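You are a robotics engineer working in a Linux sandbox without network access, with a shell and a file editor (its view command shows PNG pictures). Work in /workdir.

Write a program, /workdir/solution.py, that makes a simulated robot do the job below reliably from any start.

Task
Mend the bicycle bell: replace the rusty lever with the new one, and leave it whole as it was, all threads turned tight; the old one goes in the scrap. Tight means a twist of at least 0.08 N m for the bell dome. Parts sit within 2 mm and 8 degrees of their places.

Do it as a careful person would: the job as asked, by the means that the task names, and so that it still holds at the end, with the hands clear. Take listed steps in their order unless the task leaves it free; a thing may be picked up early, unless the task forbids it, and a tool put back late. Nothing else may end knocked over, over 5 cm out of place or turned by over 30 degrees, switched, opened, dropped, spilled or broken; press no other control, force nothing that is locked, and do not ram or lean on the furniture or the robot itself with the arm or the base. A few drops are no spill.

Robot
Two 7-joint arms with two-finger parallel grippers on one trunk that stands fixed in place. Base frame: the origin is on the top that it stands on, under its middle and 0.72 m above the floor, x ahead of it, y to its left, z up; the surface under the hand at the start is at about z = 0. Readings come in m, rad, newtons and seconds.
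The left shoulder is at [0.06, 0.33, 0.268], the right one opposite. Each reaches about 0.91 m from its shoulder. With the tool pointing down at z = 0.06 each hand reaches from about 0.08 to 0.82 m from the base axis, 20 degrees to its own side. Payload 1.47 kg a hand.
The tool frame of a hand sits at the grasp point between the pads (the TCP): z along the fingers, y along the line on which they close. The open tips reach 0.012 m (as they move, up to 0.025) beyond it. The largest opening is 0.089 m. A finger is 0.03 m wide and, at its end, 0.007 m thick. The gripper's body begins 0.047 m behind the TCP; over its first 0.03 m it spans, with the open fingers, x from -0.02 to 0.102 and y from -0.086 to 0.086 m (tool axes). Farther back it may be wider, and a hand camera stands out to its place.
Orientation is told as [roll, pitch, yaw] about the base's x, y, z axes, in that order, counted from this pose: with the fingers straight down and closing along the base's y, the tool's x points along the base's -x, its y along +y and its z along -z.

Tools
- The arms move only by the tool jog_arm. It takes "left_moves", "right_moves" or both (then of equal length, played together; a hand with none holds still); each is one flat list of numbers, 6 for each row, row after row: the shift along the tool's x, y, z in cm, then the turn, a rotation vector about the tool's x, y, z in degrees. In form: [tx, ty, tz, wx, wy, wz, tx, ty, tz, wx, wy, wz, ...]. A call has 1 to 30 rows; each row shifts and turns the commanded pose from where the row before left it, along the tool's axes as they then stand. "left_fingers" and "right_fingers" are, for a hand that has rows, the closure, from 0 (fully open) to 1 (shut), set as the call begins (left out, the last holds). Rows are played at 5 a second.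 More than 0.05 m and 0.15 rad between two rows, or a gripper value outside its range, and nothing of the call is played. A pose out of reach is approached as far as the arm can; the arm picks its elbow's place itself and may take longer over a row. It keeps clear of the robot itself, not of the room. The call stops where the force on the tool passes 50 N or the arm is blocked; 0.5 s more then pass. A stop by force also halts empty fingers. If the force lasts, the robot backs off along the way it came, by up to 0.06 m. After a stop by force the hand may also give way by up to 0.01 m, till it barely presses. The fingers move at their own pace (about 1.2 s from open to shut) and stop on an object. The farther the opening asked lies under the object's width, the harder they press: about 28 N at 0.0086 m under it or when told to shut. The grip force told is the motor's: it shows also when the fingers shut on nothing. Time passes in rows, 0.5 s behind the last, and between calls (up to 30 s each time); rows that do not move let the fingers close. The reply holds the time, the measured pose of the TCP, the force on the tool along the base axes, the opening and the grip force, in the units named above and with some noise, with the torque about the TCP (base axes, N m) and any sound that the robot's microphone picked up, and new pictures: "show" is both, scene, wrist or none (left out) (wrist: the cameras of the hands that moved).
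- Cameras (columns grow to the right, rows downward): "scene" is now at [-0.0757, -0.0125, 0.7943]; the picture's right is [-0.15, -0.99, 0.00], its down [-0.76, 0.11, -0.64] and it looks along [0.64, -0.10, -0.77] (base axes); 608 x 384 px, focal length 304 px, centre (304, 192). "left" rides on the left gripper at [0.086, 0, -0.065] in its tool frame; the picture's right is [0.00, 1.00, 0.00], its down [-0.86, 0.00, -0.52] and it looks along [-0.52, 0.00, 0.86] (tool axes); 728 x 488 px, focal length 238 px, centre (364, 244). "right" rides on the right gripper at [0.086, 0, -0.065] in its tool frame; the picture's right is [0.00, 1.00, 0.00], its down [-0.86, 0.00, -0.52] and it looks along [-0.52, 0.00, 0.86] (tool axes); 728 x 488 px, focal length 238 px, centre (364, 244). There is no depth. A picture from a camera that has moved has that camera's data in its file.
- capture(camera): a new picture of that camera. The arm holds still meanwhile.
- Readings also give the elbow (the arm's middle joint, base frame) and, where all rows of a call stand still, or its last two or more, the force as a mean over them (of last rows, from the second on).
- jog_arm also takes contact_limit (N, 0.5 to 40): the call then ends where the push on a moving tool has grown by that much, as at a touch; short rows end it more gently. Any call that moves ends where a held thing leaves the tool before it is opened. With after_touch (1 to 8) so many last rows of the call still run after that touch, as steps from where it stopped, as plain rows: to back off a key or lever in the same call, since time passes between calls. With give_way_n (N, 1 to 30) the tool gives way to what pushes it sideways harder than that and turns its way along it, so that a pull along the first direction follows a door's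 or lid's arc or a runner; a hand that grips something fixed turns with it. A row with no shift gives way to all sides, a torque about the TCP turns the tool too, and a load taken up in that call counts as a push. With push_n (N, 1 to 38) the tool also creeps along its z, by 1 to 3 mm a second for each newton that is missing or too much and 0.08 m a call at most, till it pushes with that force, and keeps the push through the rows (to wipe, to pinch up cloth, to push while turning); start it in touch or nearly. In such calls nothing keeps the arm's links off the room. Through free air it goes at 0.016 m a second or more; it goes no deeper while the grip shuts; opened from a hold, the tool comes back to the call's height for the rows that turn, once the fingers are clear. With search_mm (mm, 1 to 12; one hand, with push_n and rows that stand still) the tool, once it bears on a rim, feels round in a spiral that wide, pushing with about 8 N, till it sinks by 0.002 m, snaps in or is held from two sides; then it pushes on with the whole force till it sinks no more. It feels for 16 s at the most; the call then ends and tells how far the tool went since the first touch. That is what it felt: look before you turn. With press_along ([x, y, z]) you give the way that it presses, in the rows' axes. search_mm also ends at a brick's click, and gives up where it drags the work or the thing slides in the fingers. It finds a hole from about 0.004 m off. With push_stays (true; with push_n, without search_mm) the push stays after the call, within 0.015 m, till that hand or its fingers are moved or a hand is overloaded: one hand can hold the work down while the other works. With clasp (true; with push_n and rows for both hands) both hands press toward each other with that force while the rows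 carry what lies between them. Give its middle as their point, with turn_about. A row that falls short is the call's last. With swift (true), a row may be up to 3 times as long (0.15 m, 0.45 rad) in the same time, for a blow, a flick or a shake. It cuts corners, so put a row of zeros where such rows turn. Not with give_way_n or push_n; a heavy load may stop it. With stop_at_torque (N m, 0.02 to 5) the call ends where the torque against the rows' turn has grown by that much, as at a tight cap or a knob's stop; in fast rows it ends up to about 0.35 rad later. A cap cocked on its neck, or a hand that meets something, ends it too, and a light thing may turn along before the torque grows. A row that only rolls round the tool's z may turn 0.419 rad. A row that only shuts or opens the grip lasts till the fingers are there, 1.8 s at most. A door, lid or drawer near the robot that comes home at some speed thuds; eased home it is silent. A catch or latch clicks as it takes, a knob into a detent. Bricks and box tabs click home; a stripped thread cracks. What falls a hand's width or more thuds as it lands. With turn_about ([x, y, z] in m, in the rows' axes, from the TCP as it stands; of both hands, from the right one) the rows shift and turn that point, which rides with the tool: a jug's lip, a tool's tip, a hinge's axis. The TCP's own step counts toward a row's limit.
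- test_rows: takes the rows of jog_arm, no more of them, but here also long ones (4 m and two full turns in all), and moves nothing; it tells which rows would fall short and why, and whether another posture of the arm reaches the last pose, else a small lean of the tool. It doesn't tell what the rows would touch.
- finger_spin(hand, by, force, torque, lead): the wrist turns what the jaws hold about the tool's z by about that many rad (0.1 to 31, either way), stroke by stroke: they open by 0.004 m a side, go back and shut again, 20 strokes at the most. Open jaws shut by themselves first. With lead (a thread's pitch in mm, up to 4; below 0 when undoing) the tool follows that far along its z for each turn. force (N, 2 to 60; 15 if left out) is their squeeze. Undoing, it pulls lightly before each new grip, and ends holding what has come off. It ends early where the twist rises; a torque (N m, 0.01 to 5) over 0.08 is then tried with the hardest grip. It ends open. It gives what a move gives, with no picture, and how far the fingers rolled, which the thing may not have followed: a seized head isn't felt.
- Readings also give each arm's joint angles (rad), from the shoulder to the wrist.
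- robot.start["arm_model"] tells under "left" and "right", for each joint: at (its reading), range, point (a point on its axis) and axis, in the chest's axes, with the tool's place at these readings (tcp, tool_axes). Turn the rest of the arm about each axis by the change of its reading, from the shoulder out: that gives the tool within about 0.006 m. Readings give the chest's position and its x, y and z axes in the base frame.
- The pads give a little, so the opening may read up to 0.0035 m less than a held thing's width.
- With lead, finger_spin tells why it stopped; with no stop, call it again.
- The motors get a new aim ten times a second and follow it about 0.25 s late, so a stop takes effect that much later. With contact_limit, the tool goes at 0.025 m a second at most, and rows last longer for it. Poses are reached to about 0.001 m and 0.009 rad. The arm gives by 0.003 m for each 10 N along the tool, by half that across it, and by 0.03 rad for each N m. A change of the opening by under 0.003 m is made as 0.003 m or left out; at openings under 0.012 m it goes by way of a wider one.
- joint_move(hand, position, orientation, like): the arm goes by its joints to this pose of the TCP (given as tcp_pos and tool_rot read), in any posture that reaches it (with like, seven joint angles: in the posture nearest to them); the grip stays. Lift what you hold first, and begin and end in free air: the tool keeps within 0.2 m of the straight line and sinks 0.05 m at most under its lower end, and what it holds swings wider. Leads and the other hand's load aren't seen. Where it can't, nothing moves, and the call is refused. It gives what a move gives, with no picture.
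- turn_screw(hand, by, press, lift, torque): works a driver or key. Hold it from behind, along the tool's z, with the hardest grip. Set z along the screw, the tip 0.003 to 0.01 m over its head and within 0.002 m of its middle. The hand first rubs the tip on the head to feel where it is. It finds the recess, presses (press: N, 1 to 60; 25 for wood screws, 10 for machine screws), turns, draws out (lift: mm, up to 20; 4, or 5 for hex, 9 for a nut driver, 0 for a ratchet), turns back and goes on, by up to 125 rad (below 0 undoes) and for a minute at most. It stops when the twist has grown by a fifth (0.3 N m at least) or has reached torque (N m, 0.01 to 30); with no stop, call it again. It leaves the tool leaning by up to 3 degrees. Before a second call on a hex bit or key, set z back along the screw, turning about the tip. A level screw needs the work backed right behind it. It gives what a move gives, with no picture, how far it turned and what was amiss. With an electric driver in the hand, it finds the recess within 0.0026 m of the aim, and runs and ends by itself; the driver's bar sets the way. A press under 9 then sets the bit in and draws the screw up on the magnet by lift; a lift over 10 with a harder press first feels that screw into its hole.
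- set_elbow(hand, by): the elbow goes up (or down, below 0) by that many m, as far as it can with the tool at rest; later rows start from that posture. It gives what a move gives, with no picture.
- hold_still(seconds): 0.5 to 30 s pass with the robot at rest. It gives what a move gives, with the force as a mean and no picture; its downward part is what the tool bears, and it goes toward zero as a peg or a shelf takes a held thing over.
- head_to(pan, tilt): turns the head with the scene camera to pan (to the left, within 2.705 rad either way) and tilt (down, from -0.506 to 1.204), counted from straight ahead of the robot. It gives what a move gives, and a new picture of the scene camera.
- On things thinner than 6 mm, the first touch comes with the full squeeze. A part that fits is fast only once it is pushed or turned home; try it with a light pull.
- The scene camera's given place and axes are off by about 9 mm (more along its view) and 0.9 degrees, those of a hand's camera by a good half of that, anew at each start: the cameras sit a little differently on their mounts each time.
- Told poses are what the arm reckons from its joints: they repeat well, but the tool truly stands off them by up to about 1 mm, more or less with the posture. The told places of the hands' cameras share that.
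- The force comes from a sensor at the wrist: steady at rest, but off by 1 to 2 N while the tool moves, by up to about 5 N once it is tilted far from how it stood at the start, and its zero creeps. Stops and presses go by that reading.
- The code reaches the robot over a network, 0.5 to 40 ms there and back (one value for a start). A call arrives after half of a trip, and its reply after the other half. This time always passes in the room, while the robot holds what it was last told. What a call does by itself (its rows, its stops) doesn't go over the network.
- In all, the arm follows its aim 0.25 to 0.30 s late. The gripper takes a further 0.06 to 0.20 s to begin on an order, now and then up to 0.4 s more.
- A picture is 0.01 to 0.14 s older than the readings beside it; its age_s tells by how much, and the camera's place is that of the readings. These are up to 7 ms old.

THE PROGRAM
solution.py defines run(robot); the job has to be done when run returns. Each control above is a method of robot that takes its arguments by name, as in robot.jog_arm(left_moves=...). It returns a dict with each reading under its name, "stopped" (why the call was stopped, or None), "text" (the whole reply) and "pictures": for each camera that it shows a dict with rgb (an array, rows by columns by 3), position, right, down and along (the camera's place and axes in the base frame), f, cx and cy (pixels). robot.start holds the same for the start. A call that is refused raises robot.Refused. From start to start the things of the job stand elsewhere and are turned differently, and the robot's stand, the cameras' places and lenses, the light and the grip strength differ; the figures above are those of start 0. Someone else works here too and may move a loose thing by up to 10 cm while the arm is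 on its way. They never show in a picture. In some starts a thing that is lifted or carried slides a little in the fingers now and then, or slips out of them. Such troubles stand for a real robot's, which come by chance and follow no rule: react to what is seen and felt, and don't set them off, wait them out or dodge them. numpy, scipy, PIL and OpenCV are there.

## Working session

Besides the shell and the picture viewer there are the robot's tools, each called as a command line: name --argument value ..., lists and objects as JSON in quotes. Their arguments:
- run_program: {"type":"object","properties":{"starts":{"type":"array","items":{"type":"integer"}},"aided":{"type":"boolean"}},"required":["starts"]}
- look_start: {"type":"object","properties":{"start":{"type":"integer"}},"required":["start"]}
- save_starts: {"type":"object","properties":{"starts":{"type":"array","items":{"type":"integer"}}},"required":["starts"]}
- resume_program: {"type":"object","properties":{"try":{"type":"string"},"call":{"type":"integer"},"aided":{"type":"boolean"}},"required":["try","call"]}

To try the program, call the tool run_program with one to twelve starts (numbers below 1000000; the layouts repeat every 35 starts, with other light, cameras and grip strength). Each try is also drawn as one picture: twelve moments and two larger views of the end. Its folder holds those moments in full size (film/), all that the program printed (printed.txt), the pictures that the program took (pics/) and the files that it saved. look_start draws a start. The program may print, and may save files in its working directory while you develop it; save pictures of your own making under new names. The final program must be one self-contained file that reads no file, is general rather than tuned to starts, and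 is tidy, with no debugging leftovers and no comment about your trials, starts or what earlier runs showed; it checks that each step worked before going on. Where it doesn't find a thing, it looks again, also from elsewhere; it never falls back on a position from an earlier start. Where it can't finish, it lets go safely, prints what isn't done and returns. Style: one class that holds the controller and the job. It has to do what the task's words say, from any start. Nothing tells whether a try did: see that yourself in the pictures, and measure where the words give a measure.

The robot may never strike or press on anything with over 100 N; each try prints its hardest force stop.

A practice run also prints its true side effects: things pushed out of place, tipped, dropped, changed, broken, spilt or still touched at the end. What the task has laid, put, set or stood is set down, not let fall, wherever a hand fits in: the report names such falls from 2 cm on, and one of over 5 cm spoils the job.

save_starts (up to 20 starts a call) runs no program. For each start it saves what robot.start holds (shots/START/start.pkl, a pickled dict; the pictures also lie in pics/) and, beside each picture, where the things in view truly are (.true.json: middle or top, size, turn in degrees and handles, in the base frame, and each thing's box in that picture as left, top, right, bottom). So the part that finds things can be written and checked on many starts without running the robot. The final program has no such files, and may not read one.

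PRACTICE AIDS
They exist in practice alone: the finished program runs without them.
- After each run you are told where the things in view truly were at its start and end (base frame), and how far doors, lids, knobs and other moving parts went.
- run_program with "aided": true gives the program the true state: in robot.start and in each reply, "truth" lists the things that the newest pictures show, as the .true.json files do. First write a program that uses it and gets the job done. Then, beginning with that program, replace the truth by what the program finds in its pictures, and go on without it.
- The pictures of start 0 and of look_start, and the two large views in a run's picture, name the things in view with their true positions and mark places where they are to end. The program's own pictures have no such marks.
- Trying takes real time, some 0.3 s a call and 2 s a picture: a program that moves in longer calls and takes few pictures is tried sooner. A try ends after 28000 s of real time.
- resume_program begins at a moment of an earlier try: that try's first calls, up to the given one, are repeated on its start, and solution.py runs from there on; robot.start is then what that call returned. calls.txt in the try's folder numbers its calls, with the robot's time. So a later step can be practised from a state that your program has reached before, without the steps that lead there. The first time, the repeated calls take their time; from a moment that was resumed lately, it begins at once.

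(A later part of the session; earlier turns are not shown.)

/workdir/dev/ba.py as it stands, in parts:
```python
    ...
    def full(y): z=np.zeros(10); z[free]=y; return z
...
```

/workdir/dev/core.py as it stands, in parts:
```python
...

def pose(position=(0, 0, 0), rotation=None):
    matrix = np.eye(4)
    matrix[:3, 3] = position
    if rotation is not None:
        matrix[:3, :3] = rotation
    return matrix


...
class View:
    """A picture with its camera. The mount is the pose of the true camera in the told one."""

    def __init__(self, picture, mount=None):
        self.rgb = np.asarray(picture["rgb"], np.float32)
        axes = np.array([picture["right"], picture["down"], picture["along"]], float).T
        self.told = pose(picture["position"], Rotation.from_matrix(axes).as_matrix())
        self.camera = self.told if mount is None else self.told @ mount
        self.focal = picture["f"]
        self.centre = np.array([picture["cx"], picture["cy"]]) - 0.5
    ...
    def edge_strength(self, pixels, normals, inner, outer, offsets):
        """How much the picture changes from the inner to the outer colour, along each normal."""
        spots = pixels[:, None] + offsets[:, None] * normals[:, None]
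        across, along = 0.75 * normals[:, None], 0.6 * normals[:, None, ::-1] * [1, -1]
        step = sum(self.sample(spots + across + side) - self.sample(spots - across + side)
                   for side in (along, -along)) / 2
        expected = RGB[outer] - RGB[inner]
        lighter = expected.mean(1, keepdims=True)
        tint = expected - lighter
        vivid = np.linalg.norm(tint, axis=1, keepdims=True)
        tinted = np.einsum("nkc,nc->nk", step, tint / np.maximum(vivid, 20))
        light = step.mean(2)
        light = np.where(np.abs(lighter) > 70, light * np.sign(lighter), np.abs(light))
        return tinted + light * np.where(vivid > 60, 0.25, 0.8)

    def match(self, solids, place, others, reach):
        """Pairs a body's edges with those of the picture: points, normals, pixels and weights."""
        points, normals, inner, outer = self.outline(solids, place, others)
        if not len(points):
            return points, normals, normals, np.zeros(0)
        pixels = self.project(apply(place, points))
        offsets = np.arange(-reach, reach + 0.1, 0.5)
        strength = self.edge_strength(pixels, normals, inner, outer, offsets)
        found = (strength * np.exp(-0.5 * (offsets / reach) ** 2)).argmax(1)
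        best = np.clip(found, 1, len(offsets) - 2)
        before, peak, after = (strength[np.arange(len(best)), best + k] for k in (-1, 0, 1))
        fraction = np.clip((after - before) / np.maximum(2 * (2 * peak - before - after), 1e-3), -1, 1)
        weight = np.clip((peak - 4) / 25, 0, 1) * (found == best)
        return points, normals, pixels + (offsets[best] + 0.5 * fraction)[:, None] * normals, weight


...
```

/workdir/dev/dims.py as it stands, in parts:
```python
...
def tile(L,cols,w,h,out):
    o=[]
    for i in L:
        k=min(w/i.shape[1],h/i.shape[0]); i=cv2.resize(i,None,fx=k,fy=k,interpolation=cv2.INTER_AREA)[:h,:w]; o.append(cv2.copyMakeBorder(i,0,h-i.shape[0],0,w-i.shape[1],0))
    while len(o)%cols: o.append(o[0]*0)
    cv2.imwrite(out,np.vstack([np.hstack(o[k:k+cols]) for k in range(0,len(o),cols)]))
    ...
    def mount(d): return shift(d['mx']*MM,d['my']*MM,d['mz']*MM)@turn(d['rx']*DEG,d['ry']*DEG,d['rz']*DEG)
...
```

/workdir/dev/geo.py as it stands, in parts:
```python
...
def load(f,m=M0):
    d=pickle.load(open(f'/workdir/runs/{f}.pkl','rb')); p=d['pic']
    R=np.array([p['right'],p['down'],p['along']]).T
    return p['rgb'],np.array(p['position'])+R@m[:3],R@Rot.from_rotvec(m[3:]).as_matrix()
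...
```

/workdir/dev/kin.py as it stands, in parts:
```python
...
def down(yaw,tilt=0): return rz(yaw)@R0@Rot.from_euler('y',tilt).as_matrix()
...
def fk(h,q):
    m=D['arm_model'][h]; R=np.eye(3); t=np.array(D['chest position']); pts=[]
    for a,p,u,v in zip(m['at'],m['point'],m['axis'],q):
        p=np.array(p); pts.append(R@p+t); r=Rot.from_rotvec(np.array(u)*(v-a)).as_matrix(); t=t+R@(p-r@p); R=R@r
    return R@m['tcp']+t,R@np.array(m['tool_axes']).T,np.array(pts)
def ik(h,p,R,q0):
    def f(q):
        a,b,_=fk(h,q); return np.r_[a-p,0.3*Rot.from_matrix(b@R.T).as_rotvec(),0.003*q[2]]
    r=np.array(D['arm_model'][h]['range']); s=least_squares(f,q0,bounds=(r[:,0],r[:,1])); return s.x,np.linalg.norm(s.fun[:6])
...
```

View /workdir/view/a.png

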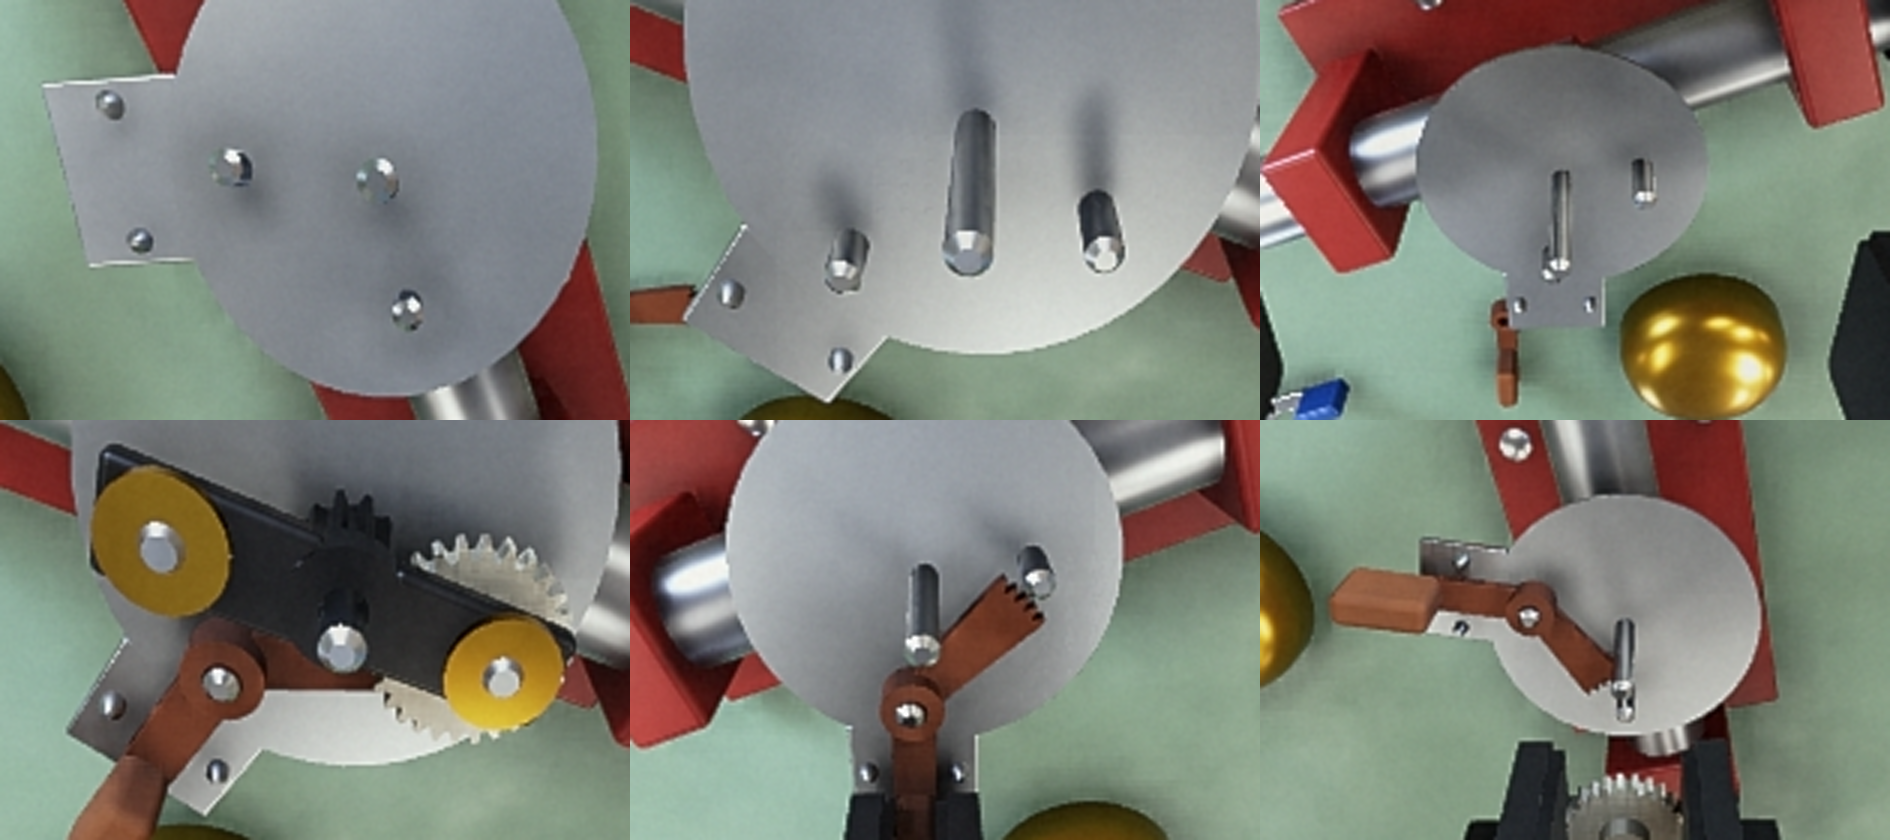

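```bash
mkdir -p /workdir/src && cd /workdir && cat > src/a_geometry.py <<'E'
"""Mends a bicycle bell: opens it, swaps the rusty lever for the new one and closes it tight again.

The things are known by their shapes and found by fitting these to the pictures. Poses are 4 x 4
matrices in the base frame; lengths are in m, but shapes and grips are written down in mm.
"""
from collections import namedtuple
from itertools import product
from types import SimpleNamespace

import cv2
import numpy as np
from scipy.spatial import ConvexHull
from scipy.spatial.transform import Rotation

MM = 0.001
DEG = np.pi / 180


# ---------------------------------------------------------------- poses

def pose(position=(0, 0, 0), rotation=None):
    matrix = np.eye(4)
    matrix[:3, 3] = position
    if rotation is not None:
        matrix[:3, :3] = rotation
    return matrix


def shift(x=0.0, y=0.0, z=0.0):
    return pose((x, y, z))


def turn(x=0.0, y=0.0, z=0.0):
    return pose(rotation=Rotation.from_rotvec([x, y, z]).as_matrix())


def at(x=0.0, y=0.0, z=0.0, yaw=0.0):
    """An upright pose from mm and degrees."""
    return shift(x * MM, y * MM, z * MM) @ turn(z=yaw * DEG)


def nudge(numbers):
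    """A pose from a shift and a rotation vector."""
    return shift(*numbers[:3]) @ turn(*numbers[3:6])


def inverse(matrix):
    return np.linalg.inv(matrix)


def apply(matrix, points):
    return np.asarray(points) @ matrix[:3, :3].T + matrix[:3, 3]


def difference(a, b):
    """The shift and the rotation vector, in the axes of pose a, that lead to pose b."""
    step = inverse(a) @ b
    return np.append(step[:3, 3], Rotation.from_matrix(step[:3, :3]).as_rotvec())


def distance(a, b):
    """How far two poses are apart, seen from above."""
    return np.linalg.norm(a[:2, 3] - b[:2, 3])


def yaw_of(matrix):
    return np.arctan2(matrix[1, 0], matrix[0, 0])


def wrap(angle, period=2 * np.pi):
    return (angle + period / 2) % period - period / 2


def line(start, end, step, angle=0.14):
    """Poses along the straight way between two poses, without the first."""
    way = difference(start, end)
    count = int(np.ceil(max(np.linalg.norm(way[:3]) / step, np.linalg.norm(way[3:]) / angle, 1e-6)))
    return [start @ nudge(way * k / count) for k in range(1, count + 1)]


DOWN = turn(y=np.pi)


# ---------------------------------------------------------------- shapes

Solid = namedtuple("Solid", "colour corners planes")


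def solid(colour, corners, place=np.eye(4)):
    """A convex piece of one colour."""
    corners = apply(place, np.array(corners, float) * MM)
    return Solid(colour, corners, np.unique(ConvexHull(corners).equations.round(7), axis=0))


def box(xs, ys, zs):
    return list(product(xs, ys, zs))


def lathe(profile, x=0.0, y=0.0):
    """Corners of a body of revolution about an upright axis, from (radius, height) pairs."""
    angles = np.linspace(0, 2 * np.pi, 36 if profile[0][0] > 8 else 20, endpoint=False)
    return [(x + r * np.cos(a), y + r * np.sin(a), z) for r, z in profile for a in angles]


def disc(radius, bottom, top, x=0.0, y=0.0):
    return lathe([(radius, bottom), (radius, top)], x, y)


def rod(radius, start, end, height):
    """Corners of a level cylinder along x."""
    return [(z, y, x + height) for x, y, z in disc(radius, start, end)]


def corners_of(solids):
    return np.concatenate([piece.corners for piece in solids])


def entry(piece, origin, rays):
    """How far along each ray a solid begins; infinite where the ray misses it."""
    height = piece.planes[:, :3] @ origin + piece.planes[:, 3]
    slope = rays @ piece.planes[:, :3].T
    reach = -height / np.where(np.abs(slope) < 1e-12, 1e-12, slope)
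    near = np.where(slope < 0, reach, 0).max(1)
    far = np.where(slope >= 0, reach, np.inf).min(1)
    return np.where(near < far, near, np.inf)


def gap(points, solids, place, far=0.1):
    """A lower bound of the distance between some points and a body, told up to far."""
    local, least = apply(inverse(place), points), far
    for piece in solids:
        near = ((local > piece.corners.min(0) - far) & (local < piece.corners.max(0) + far)).all(1)
        least = (local[near] @ piece.planes[:, :3].T + piece.planes[:, 3]).max(1).min(initial=least)
    return least


def lever(body, pad):
    """A lever about its pivot, with the thumb pad along x."""
    return [solid(pad, box((18.4, 35.4), (-3.3, 3.3), (0, 13.4))),
            solid(body, disc(5.1, 0, 5.8)),
            solid(body, box((0, 20), (-3.4, 3.4), (0, 2.4))),
            solid(body, box((0,), (-2.9, 2.9), (0, 2.4)) + box((21.6,), (-4.6, 4.6), (0, 2.4)), at(yaw=138))]


DOME = lathe([(29, 0), (29, 10), (27.5, 13.9), (22, 20.5), (12, 24.8), (2, 25.3)])

# The first solid of each thing has the colour by which it is looked for.
SHAPES = {
    "stand": [solid("red", box((-67.8, 67.8), (-33.8, 33.8), (0, 5.8))),
              solid("red", box((-63.5, -48.7), (-16.6, 16.6), (3, 53.8))),
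              solid("red", box((48.7, 63.5), (-16.6, 16.6), (3, 53.8))),
              solid("steel", rod(11.1, -81, 64, 38.7)),
              solid("black", rod(15, 64, 150, 38.7)),
              solid("steel", disc(28, 64.5, 66)),
              solid("steel", box((20, 39), (-10, 10), (64.5, 66)), at(yaw=-111.5))],
    "dome": [solid("gold", DOME)],
    "striker": [solid("gold", disc(5.6, 16.8, 18.4, 16.1)),
                solid("gold", disc(5.6, 16.8, 18.4, -16.1)),
                solid("black", box((-21.8, 21.8), (-5, 5), (13.7, 16.6))),
                solid("black", disc(5.6, 13.7, 17.4)),
                solid("black", disc(4.9, 0, 13.7))],
    "gear": [solid("cream", disc(10.8, 5.9, 8.4)), solid("cream", disc(4.45, 0, 11.85))],
    "rusty lever": lever("rust", "rust"),
    "new lever": lever("steel", "blue"),
    "tray": [solid("gold", box((-55, 55), (-50, 50), (0, 4))),
             *(solid("gold", box((52 * s, 55 * s), (-50, 50), (0, 24))) for s in (-1, 1)),
             *(solid("gold", box((-55, 55), (47 * s, 50 * s), (0, 24))) for s in (-1, 1))],
    "leaflet": [solid("cream", box((-210, 210), (-97, 97), (0,)) + box((-210, 210), (55, 65), (265,)))],
}
SHAPES["bell"] = [solid("gold", DOME, at(z=71.3)), *SHAPES["stand"]]
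PINS = [solid("steel", disc(2.2, 66, 91))]
E
cat > src/b_vision.py <<'E'


# ---------------------------------------------------------------- pictures

COLOURS = {"table": (155, 190, 165), "red": (160, 45, 45), "gold": (180, 135, 25), "blue": (35, 85, 190),
           "rust": (140, 72, 45), "cream": (215, 212, 195), "steel": (150, 152, 160), "black": (35, 35, 38)}
PALETTE = list(COLOURS)
RGB = np.array(list(COLOURS.values()), float)


def colour_masks(rgb):
    """For each colour of the palette, the pixels that may show it."""
    smooth = cv2.GaussianBlur(rgb, (0, 0), 0.7)
    hue, saturation, value = cv2.split(cv2.cvtColor(smooth, cv2.COLOR_RGB2HSV))
    green = 1 - smooth[..., 0] / np.maximum(smooth[..., 1], 1)
    table = (hue > 70) & (hue < 185) & (saturation > 0.04) & (saturation < 0.45) & (value > 50)
    table &= green > 0.45 * (np.median(green[table]) if table.any() else 0)
    vivid = (saturation > 0.4) & (value > 35)
    hue = (hue + 30) % 360 - 30
    return np.stack([table,
                     vivid & (hue < 11),
                     vivid & (hue > 28) & (hue < 62),
                     vivid & (hue > 205) & (hue < 250) & (value > 60),
                     vivid & (hue > 7) & (hue < 32),
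                     ~table & ~vivid & (value > 110),
                     ~table & ~vivid,
                     ~table & (value < 100)])


def view_of(picture, mount=np.eye(4), covers=()):
    """A picture with its camera. The mount is the pose of the true camera in the told one."""
    rgb = np.asarray(picture["rgb"], np.float32)
    axes = np.array([picture["right"], picture["down"], picture["along"]], float).T
    told = pose(picture["position"], Rotation.from_matrix(axes).as_matrix())
    return SimpleNamespace(rgb=rgb, masks=colour_masks(rgb), told=told, camera=told @ mount, covers=list(covers),
                           focal=picture["f"], centre=np.array([picture["cx"], picture["cy"]]) - 0.5,
                           size=np.array(rgb.shape[1::-1]))


def project(view, points, camera=None):
    local = apply(inverse(view.camera if camera is None else camera), points)
    return local[..., :2] / np.maximum(local[..., 2:], 1e-3) * view.focal + view.centre


def rays_of(view, pixels):
    flat = (np.asarray(pixels, float) - view.centre) / view.focal
    rays = np.concatenate([flat, np.ones_like(flat[..., :1])], -1) @ view.camera[:3, :3].T
    return rays / np.linalg.norm(rays, axis=-1, keepdims=True)


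def on_level(view, pixel, height):
    """Where a pixel's ray meets a level; far off if it does not look down."""
    ray, origin = rays_of(view, pixel), view.camera[:3, 3]
    return origin + ray * (height - origin[2]) / min(ray[2], -1e-3)


def inside(view, pixels):
    return ((pixels >= 2) & (pixels < view.size - 3)).all(-1)


def shows(view, colour, points):
    """Whether the picture has the colour at each of the points."""
    pixels = project(view, points)
    column, row = np.moveaxis(np.clip(pixels.round(), 0, view.size - 1).astype(int), -1, 0)
    return inside(view, pixels) & view.masks[PALETTE.index(colour), row, column]


def paint(view, bodies, corner, size, step=1):
    """The colours that the bodies give a window of the picture; 0 where none of them is."""
    canvas = np.zeros(tuple(size[::-1]), np.uint8)
    pieces = [(apply(place, piece.corners), piece.colour) for solids, place in bodies for piece in solids]
    for corners, colour in sorted(pieces, key=lambda piece: piece[0][:, 2].max()):
        pixels = np.clip((project(view, corners) - corner) / step, -4000, 4000)
        cv2.fillConvexPoly(canvas, cv2.convexHull((pixels * 8).astype(np.int32)), PALETTE.index(colour), shift=3)
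    return canvas


def overlay(view, masks, solids, place):
    """Slides a body's likeness over the picture: how well it agrees at best, and by what shift in pixels.

    masks are the picture's colours, but the first tells where it shows what is known to be there.
    """
    pixels = project(view, apply(place, corners_of(solids)))
    extent = np.ptp(pixels, axis=0)
    step = int(np.ceil(extent.max() / 48))
    play = int(extent.max() / step / 2) + 2
    corner = np.floor(pixels.min(0)).astype(int) - 5 * step
    size = (extent / step).astype(int) + 11
    likeness = paint(view, [(solids, place)], corner, size, step)
    body = (likeness > 0).astype(np.uint8)
    ring = cv2.dilate(body, np.ones((7, 7))) - cv2.dilate(body, np.ones((3, 3)))
    columns, rows = (corner[k] + step * np.arange(-play, size[k] + play) for k in (0, 1))
    window = masks[:, np.clip(rows, 0, view.size[1] - 1)[:, None], np.clip(columns, 0, view.size[0] - 1)]
    window &= inside(view, np.stack(np.meshgrid(columns, rows), -1))

    def count(index, template):
        return cv2.matchTemplate(window[index].astype(np.float32), template.astype(np.float32), cv2.TM_CCORR)

    within = sum(count(index, likeness == index) for index in np.unique(likeness)[1:]) / body.sum()
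    scores = within * count(0, ring) / ring.sum()
    row, column = np.unravel_index(scores.argmax(), scores.shape)
    return scores[row, column], (np.array([column, row]) - play) * step


def sightings(view, solids, stances, others, near, radius):
    """Where a body may stand, by its colours: (score, pose) pairs, the best first.

    stances are the poses to try, apart from their place on the table; it is looked for within the
    radius about the point near.
    """
    known = paint(view, [*others, *view.covers], (0, 0), view.size)
    masks = view.masks.copy()
    masks[0] |= (known > 0) & np.take_along_axis(view.masks, known[None], 0)[0]
    key = PALETTE.index(solids[0].colour)
    taken = cv2.dilate((view.masks[key] & masks[0] & (known > 0)).astype(np.uint8), np.ones((3, 3)))
    _, _, stats, middles = cv2.connectedComponentsWithStats((view.masks[key] & (taken == 0)).astype(np.uint8))
    centre = solids[0].corners.mean(0)
    sides = np.sort(np.ptp(solids[0].corners, axis=0))
    span = np.ptp(corners_of(solids), axis=0).max()
    blobs = []
    for area, middle in zip(stats[1:, cv2.CC_STAT_AREA], middles[1:]):
        point = on_level(view, middle, apply(stances[0], centre)[2])
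        scale = view.focal / np.linalg.norm(point - view.camera[:3, 3])
        if (np.linalg.norm(point[:2] - near[:2]) < radius + span / 2
                and max(0.12 * sides[1] * sides[2] * scale ** 2, 4) < area < 3 * (span * scale) ** 2):
            blobs.append((-area / scale ** 2, *middle))
    found = []
    for _, *middle in sorted(blobs)[:6]:
        tries = []
        for stance in stances:
            spot = apply(stance, centre)
            score, offset = overlay(view, masks, solids, pose(on_level(view, middle, spot[2]) - spot) @ stance)
            tries.append((score, pose(on_level(view, middle + offset, spot[2]) - spot) @ stance))
        found += sorted(tries, key=lambda pair: -pair[0])[:1]
    return sorted(found, key=lambda pair: -pair[0])


def cast(view, pixels, bodies):
    """The distance and the colour of the first solid that each pixel shows."""
    rays = rays_of(view, pixels)
    depth, colour = np.full(len(rays), np.inf), np.zeros(len(rays), int)
    for solids, place in bodies:
        origin, local = apply(inverse(place), view.camera[:3, 3]), rays @ place[:3, :3]
        for piece in solids:
            reach = entry(piece, origin, local)
            colour[reach < depth] = PALETTE.index(piece.colour)
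            depth = np.minimum(depth, reach)
    return depth, colour


def outline(view, solids, place, others):
    """The visible colour edges of a body: points in its frame, their normals, and the colours on both sides."""
    points, normals, inner = [], [], []
    for piece in solids:
        pixels = project(view, apply(place, piece.corners))
        ring = cv2.convexHull(pixels.astype(np.float32), returnPoints=False)[:, 0]
        ring = np.append(ring, ring[0])
        sides = np.diff(pixels[ring], axis=0)
        run = np.append(0, np.cumsum(np.linalg.norm(sides, axis=1)))
        stops = np.arange(1, run[-1], max(2, run[-1] / 200))
        side = sides[np.searchsorted(run, stops, "right") - 1]
        points.append(np.stack([np.interp(stops, run, axis) for axis in piece.corners[ring].T], 1))
        normals.append(side[:, ::-1] * [1, -1] / np.linalg.norm(side, axis=1, keepdims=True))
        inner.append(np.full(len(stops), PALETTE.index(piece.colour)))
    points, normals, inner = (np.concatenate(column) for column in (points, normals, inner))
    world = apply(place, points)
    pixels = project(view, world)
    bodies = [(solids, place), *others, *view.covers]
    outer = cast(view, pixels + 1.5 * normals, bodies)[1]
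    keep = inside(view, pixels) & (outer != inner) & (cast(view, pixels - 1.5 * normals, bodies)[1] == inner)
    keep &= cast(view, pixels, bodies)[0] > np.linalg.norm(world - view.camera[:3, 3], axis=1) - 1.5 * MM
    for side in (-3, 3):
        keep &= np.isinf(cast(view, pixels + side * normals, view.covers)[0])
    return points[keep], normals[keep], inner[keep], outer[keep]


def edge_strength(view, spots, normals, change):
    """How much the picture changes across each spot in the way that the change of colour expects."""
    def sample(offset):
        grid = np.ascontiguousarray(spots + offset, np.float32)
        return cv2.remap(view.rgb, grid, None, cv2.INTER_LINEAR, borderMode=cv2.BORDER_REPLICATE)

    across, along = 0.75 * normals[:, None], 0.6 * normals[:, None, ::-1] * [1, -1]
    step = sum(sample(side + across) - sample(side - across) for side in (along, -along)) / 2
    lighter = change.mean(1, keepdims=True)
    tint = change - lighter
    vivid = np.linalg.norm(tint, axis=1, keepdims=True)
    light = np.where(np.abs(lighter) > 70, step.mean(2) * np.sign(lighter), np.abs(step.mean(2)))
    return np.einsum("nkc,nc->nk", step, tint / np.maximum(vivid, 20)) + light * np.where(vivid > 60, 0.25, 0.8)


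def match(view, solids, place, others, reach):
    """Pairs a body's edges with those of the picture: points, normals, pixels and weights."""
    points, normals, inner, outer = outline(view, solids, place, others)
    if not len(points):
        return points, normals, normals, np.zeros(0)
    pixels = project(view, apply(place, points))
    offsets = np.arange(-reach, reach + 0.1, 0.5)
    spots = pixels[:, None] + offsets[:, None] * normals[:, None]
    strength = edge_strength(view, spots, normals, RGB[outer] - RGB[inner])
    found = (strength * np.exp(-0.5 * (offsets / reach) ** 2)).argmax(1)
    best = np.clip(found, 1, len(offsets) - 2)
    before, peak, after = (strength[np.arange(len(best)), best + k] for k in (-1, 0, 1))
    fraction = np.clip((after - before) / np.maximum(2 * (2 * peak - before - after), 1e-3), -1, 1)
    weight = np.clip((peak - 4) / 25, 0, 1) * (found == best)
    return points, normals, pixels + (offsets[best] + 0.5 * fraction)[:, None] * normals, weight


def fit(views, solids, place, spread, others=(), mount=None, reaches=(5, 3, 2, 2)):
    """Moves a body till its edges lie on those of the pictures.

    spread tells how far it may shift (mm) and turn (degrees) in its own axes. With a mount, that of
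    the camera is fitted too. Returns the pose, the share of the outline that was found, and the mount.
    """
    spread = np.array([*spread, 4, 4, 4, 0.6, 0.6, 0.6]) * np.tile(np.repeat([MM, DEG], 3), 2)
    free = np.diag(spread)[(spread > 0) & (np.arange(12) < (6 if mount is None else 12))]
    numbers, share = np.zeros(len(free)), 0.0

    def poses(values):
        change = values @ free
        return place @ nudge(change[:6]), None if mount is None else mount @ nudge(change[6:])

    def misses(values, matches):
        body, seat = poses(values)
        return np.concatenate([
            ((project(view, apply(body, points), None if mount is None else view.told @ seat) - pixels) * normals).sum(1)
            for view, (points, normals, pixels, _) in zip(views, matches)])

    for reach in reaches:
        matches = [match(view, solids, poses(numbers)[0], others, reach) for view in views]
        trust = np.concatenate([pairs[3] for pairs in matches])
        if len(trust) < 10:
            return place, 0.0, mount
        for _ in range(4):
            miss = misses(numbers, matches)
            slopes = np.stack([(misses(numbers + 0.01 * unit, matches) - miss) / 0.01 for unit in np.eye(len(free))], 1)
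            weighted = slopes.T * trust / (1 + (miss / (0.3 * reach)) ** 2)
            numbers = numbers - np.linalg.solve(weighted @ slopes + np.eye(len(free)), weighted @ miss + numbers)
        share = np.mean((trust > 0.15) & (np.abs(misses(numbers, matches)) < 1.0))
        if mount is not None:
            for view in views:
                view.camera = view.told @ poses(numbers)[1]
    return poses(numbers)[0], share, poses(numbers)[1]
E
cat > dev/t1.py <<'E'
import pickle,json,time,sys
exec(open('/workdir/src/a_geometry.py').read()+open('/workdir/src/b_vision.py').read())
ST=[at(yaw=a) for a in range(0,360,10)]
for s in range(35):
    d=pickle.load(open(f'/workdir/shots/{s}/start.pkl','rb')); T={}
    for c in ('scene','left','right'):
        for t in json.load(open(f'/workdir/shots/{s}/pics/000_{c}.true.json'))['things']: T[t['name']]=t
    o=[]; t0=time.time()
    for c in('scene','left','right'):
        v=view_of(d['pictures'][c])
        for nm,tn,dy in(('bell','bell dome',0),('new lever','new lever',-111.5)):
            f=sightings(v,SHAPES[nm],ST,[],np.array([.3,0]),.8); good=bad='   -      '; bs=0
            for sc,P in f:
                e=np.linalg.norm(P[:2,3]-T[tn]['centre'][:2]); a=np.degrees(wrap(yaw_of(P)-(T[tn]['yaw']+dy)*DEG))
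                if e<.045 and good.strip()=='-': good='%.2f %2d %4d'%(sc,e*1000,a)
                elif e>=.045: bs=max(bs,sc)
            o.append('%11s b%.2f'%(good,bs))
    print('%2d'%s,' | '.join(o[0::2]+o[1::2]),'%.1f'%(time.time()-t0))
E
python3 dev/t1.py
```

```text
 0 0.57  9    0 b0.04 | 0.66  8    0 b0.00 | 0.55  1    0 b0.15 | 0.41 13    0 b0.00 | 0.69 15    0 b0.25 | 0.51 11    0 b0.01 1.6
 1 0.33 18 -180 b0.17 | 0.63  8    0 b0.14 | 0.72  6    0 b0.35 | 0.30 18   16 b0.00 | 0.71 10    6 b0.14 | 0.46  9    6 b0.06 1.8
 2 0.56  9    4 b0.00 | 0.66  3   -4 b0.29 | 0.56 12    4 b0.15 | 0.59  6    0 b0.00 | 0.39  2  -19 b0.00 | 0.53  4    0 b0.11 1.1
 3 0.46 10 -180 b0.23 |     -       b0.14 | 0.61  9    0 b0.32 | 0.31 12   -4 b0.00 | 0.61  3    5 b0.12 | 0.54 11   15 b0.00 1.7
 4 0.37 15 -170 b0.16 | 0.61  6    0 b0.16 | 0.71  1    0 b0.34 | 0.35 16    1 b0.00 | 0.63  8    1 b0.13 | 0.84 15    1 b0.12 1.7
 5 0.48 27    0 b0.13 | 0.52  8    0 b0.18 | 0.56  1    0 b0.20 |     -       b0.27 | 0.66  3    3 b0.23 | 0.69  7    3 b0.00 1.9
 6 0.53 17    4 b0.03 | 0.74 10    4 b0.29 |     -       b0.00 |     -       b0.00 | 0.58 14    0 b0.00 | 0.65 11    9 b0.25 0.6
 7 0.49 22    0 b0.16 | 0.62  9    0 b0.15 | 0.58 13    0 b0.16 |     -       b0.00 | 0.36 21   39 b0.00 | 0.63 17    0 b0.10 1.7
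 8 0.40  7  170 b0.19 | 0.12 31  170 b0.14 | 0.63  3    0 b0.34 | 0.45  6    9 b0.00 |     -       b0.13 | 0.18 41 -160 b0.14 1.6
 9 0.21  5 -170 b0.15 |     -       b0.13 | 0.66  4    0 b0.35 | 0.44 13    8 b0.31 |     -       b0.13 |     -       b0.60 1.9
10 0.48 16    0 b0.16 | 0.57 10    0 b0.15 | 0.64  4    0 b0.29 |     -       b0.00 | 0.71 15    3 b0.24 | 0.57 16    3 b0.25 1.9
11 0.29  3 -180 b0.17 |     -       b0.13 | 0.62  3    0 b0.34 | 0.28  1  -23 b0.00 |     -       b0.42 | 0.41  7    6 b0.11 1.9
12 0.53 12    0 b0.14 | 0.61  4    0 b0.16 | 0.56  2    0 b0.19 | 0.33  4   -6 b0.32 | 0.67 12    3 b0.00 | 0.60  8    3 b0.00 1.9
13 0.32 18 -170 b0.21 | 0.12 33  170 b0.14 | 0.54  7    0 b0.36 |     -       b0.00 | 0.56 10   -2 b0.11 | 0.59  6   -2 b0.03 2.3
14 0.35  2 -170 b0.18 | 0.18 43   -9 b0.14 | 0.21  1    0 b0.27 | 0.27 39  167 b0.00 |     -       b0.15 |     -       b0.25 2.1
15 0.36 15 -170 b0.15 | 0.57  9    0 b0.16 | 0.69  7    0 b0.34 | 0.34 16  -11 b0.00 | 0.70  8   -1 b0.00 | 0.44 19    8 b0.13 2.0
16 0.52 23    0 b0.05 | 0.48 14    0 b0.16 | 0.48  6    0 b0.17 | 0.15 11   19 b0.12 | 0.75  7    0 b0.08 | 0.53 18    0 b0.00 2.1
17 0.52 23    0 b0.13 | 0.58  8    0 b0.14 | 0.60  7    0 b0.30 | 0.39 16   -1 b0.00 | 0.35 11   18 b0.14 | 0.50 14   -1 b0.00 1.8
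18 0.51 29    0 b0.05 | 0.59  2    0 b0.00 | 0.59  3    0 b0.15 |     -       b0.31 | 0.50 15    0 b0.24 | 0.63 12    0 b0.03 1.8
19 0.53 16    0 b0.16 | 0.55  7    0 b0.12 | 0.48 11    0 b0.18 | 0.66  6    5 b0.00 | 0.68 16    5 b0.00 | 0.67 10   -4 b0.00 1.4
20 0.35 10 -170 b0.16 | 0.61 12    0 b0.15 | 0.72  6    0 b0.35 | 0.47 24   14 b0.00 | 0.72 16    4 b0.09 | 0.49  5   -5 b0.13 1.9
21 0.27 13  170 b0.15 | 0.49 13 -180 b0.18 | 0.74  6    0 b0.35 | 0.27 15    6 b0.00 | 0.72  4   -3 b0.10 | 0.45 17    6 b0.12 1.9
22 0.55  8    0 b0.20 | 0.63  3    0 b0.00 | 0.58 11    0 b0.18 | 0.35  7   -7 b0.00 | 0.74  8    2 b0.00 | 0.59 13    2 b0.07 1.3
23 0.54 26    0 b0.12 | 0.54  5    0 b0.17 | 0.50 10    0 b0.16 | 0.41 23    2 b0.11 | 0.63  7    2 b0.12 | 0.64  8    2 b0.00 1.9
24 0.34 22 -180 b0.21 |     -       b0.18 | 0.73  3    0 b0.34 | 0.30 29   -6 b0.00 |     -       b0.27 | 0.46 18    3 b0.12 2.0
25 0.31  3 -170 b0.14 | 0.64 20    0 b0.15 | 0.65  4    0 b0.34 | 0.52  9    7 b0.00 | 0.80 25   -2 b0.11 | 0.68  8   -2 b0.13 1.9
26 0.57  8    0 b0.26 | 0.63  8    0 b0.27 | 0.71  4    0 b0.27 |     -       b0.29 | 0.59 18    4 b0.00 | 0.67  4    4 b0.00 1.6
27 0.57 14   -4 b0.31 | 0.74  2    4 b0.34 |     -       b0.14 |     -       b0.01 | 0.55 12    2 b0.00 | 0.73  7    2 b0.28 1.4
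28 0.53  3    0 b0.13 | 0.55  5    0 b0.23 | 0.53  6    0 b0.18 | 0.53  9    3 b0.27 | 0.56  3    3 b0.00 | 0.69 11    3 b0.25 1.7
29 0.29 21  160 b0.17 | 0.12 39 -180 b0.15 | 0.74  5    0 b0.33 | 0.27 27    4 b0.00 |     -       b0.09 |     -       b0.12 2.0
30 0.36 20 -180 b0.19 | 0.60  0    0 b0.13 | 0.69  6    0 b0.34 |     -       b0.30 | 0.45  7    0 b0.00 | 0.69 15    0 b0.04 2.0
31 0.55 15    0 b0.13 | 0.57  8    0 b0.18 | 0.52  5    0 b0.18 | 0.60 10   -9 b0.27 | 0.69  9    0 b0.00 | 0.59 10    0 b0.26 1.9
32 0.61 19    0 b0.35 | 0.58 10    0 b0.14 | 0.55  3    0 b0.17 | 0.39 20   13 b0.00 | 0.63 15    3 b0.00 | 0.46  8    3 b0.05 1.3
33 0.34  6  160 b0.19 | 0.12 14  160 b0.20 | 0.64  8    0 b0.33 | 0.31  2  -27 b0.36 |     -       b0.27 |     -       b0.12 1.9
34 0.33 18  170 b0.18 | 0.16 44 -180 b0.13 | 0.69 10    0 b0.33 | 0.47  5    5 b0.37 |     -       b0.15 |     -       b0.11 1.8
```

```bash
cd /workdir; python3 - <<'E'
import sys; sys.path.insert(0,'dev')
from kin import *
np.set_printoptions(precision=4,suppress=True)
for q4 in (3.159,3.1,3.0,0,-.05,.2,.5):
    p,R,P=fk('right',[0,0,0,q4,0,1,0]); print(q4,np.linalg.norm(P[5]-P[1]),np.linalg.norm(P[3]-P[1]),np.linalg.norm(P[5]-P[3]))
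p,R,P=fk('right',[0,0,0,np.pi/2,0,np.pi/2,0]); print(p,P)
for r in(.046,.049):
  for z in (.096,.126):
    p=np.array([.28+r*np.cos(np.radians(158.5)),-.3+r*np.sin(np.radians(158.5)),z])
    print(ik('right',p,down(np.radians(158.5)),[.3,-1,0,3.1,0,1,.7]))
E
python3 - <<'E'
import json,pickle,sys
exec(open('/workdir/src/a_geometry.py').read()+open('/workdir/src/b_vision.py').read())
L=[]
for s,c in((1,'scene'),(0,'scene'),(2,'left'),(5,'right'),(9,'left'),(27,'scene')):
    d=pickle.load(open(f'/workdir/shots/{s}/start.pkl','rb')); T={}
    for cc in ('scene','left','right'):
        for t in json.load(open(f'/workdir/shots/{s}/pics/000_{cc}.true.json'))['things']: T[t['name']]=t
    v=view_of(d['pictures'][c]); im=v.rgb[...,::-1].astype('uint8').copy(); t=T['leaflet']
    P=shift(*t['centre'][:2])@at(yaw=t['yaw']); C=project(v,apply(P,SHAPES['leaflet'][0].corners))
    for a,b in((0,1),(0,2),(1,3),(2,3),(0,4),(2,6),(4,6),(1,5),(3,7)): cv2.line(im,tuple(C[a].astype(int).tolist()),tuple(C[b].astype(int).tolist()),(255,0,255),1)
    L.append(cv2.resize(im,(608,400)))
cv2.imwrite('/workdir/view/a.png',np.vstack([np.hstack(L[:3]),np.hstack(L[3:])]))
E
```

```text
3.159 0.13406610400905192 0.29764922020028106 0.3511338633626784
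3.1 0.1513699237197188 0.29764922020028106 0.35113386336267827
3.0 0.1810417234377942 0.29764922020028106 0.3511338633626783
0 0.6359310929137566 0.29764922020028106 0.3511338633626781
-0.05 0.6325330251999584 0.29764922020028106 0.35113386336267827
0.2 0.6455600380150902 0.29764922020028106 0.35113386336267843
0.5 0.647979552457569 0.29764922020028106 0.3511338633626784
[ 0.5309 -0.3299  0.392 ] [[ 0.0599 -0.3299  0.2682]
 [ 0.0599 -0.3299  0.2682]
 [ 0.0599 -0.3299  0.5612]
 [ 0.1124 -0.3299  0.5612]
 [ 0.4549 -0.3299  0.6387]
 [ 0.4549 -0.3299  0.6387]
 [ 0.5308 -0.3299  0.5418]]
(array([ 0.491 , -1.0404, -0.3535,  3.159 , -0.357 ,  1.0245,  0.8733]), np.float64(0.0002413345773779597))
(array([ 0.2579, -1.087 , -0.    ,  3.1051,  0.    ,  1.1235,  0.6331]), np.float64(5.245737459587764e-11))
(array([ 0.5692, -1.0835, -0.4546,  3.159 , -0.4586,  1.0682,  0.9532]), np.float64(0.00024098720754232392))
(array([ 0.2677, -1.1058, -0.    ,  3.1109,  0.    ,  1.1365,  0.6429]), np.float64(4.468826642992055e-09))
```

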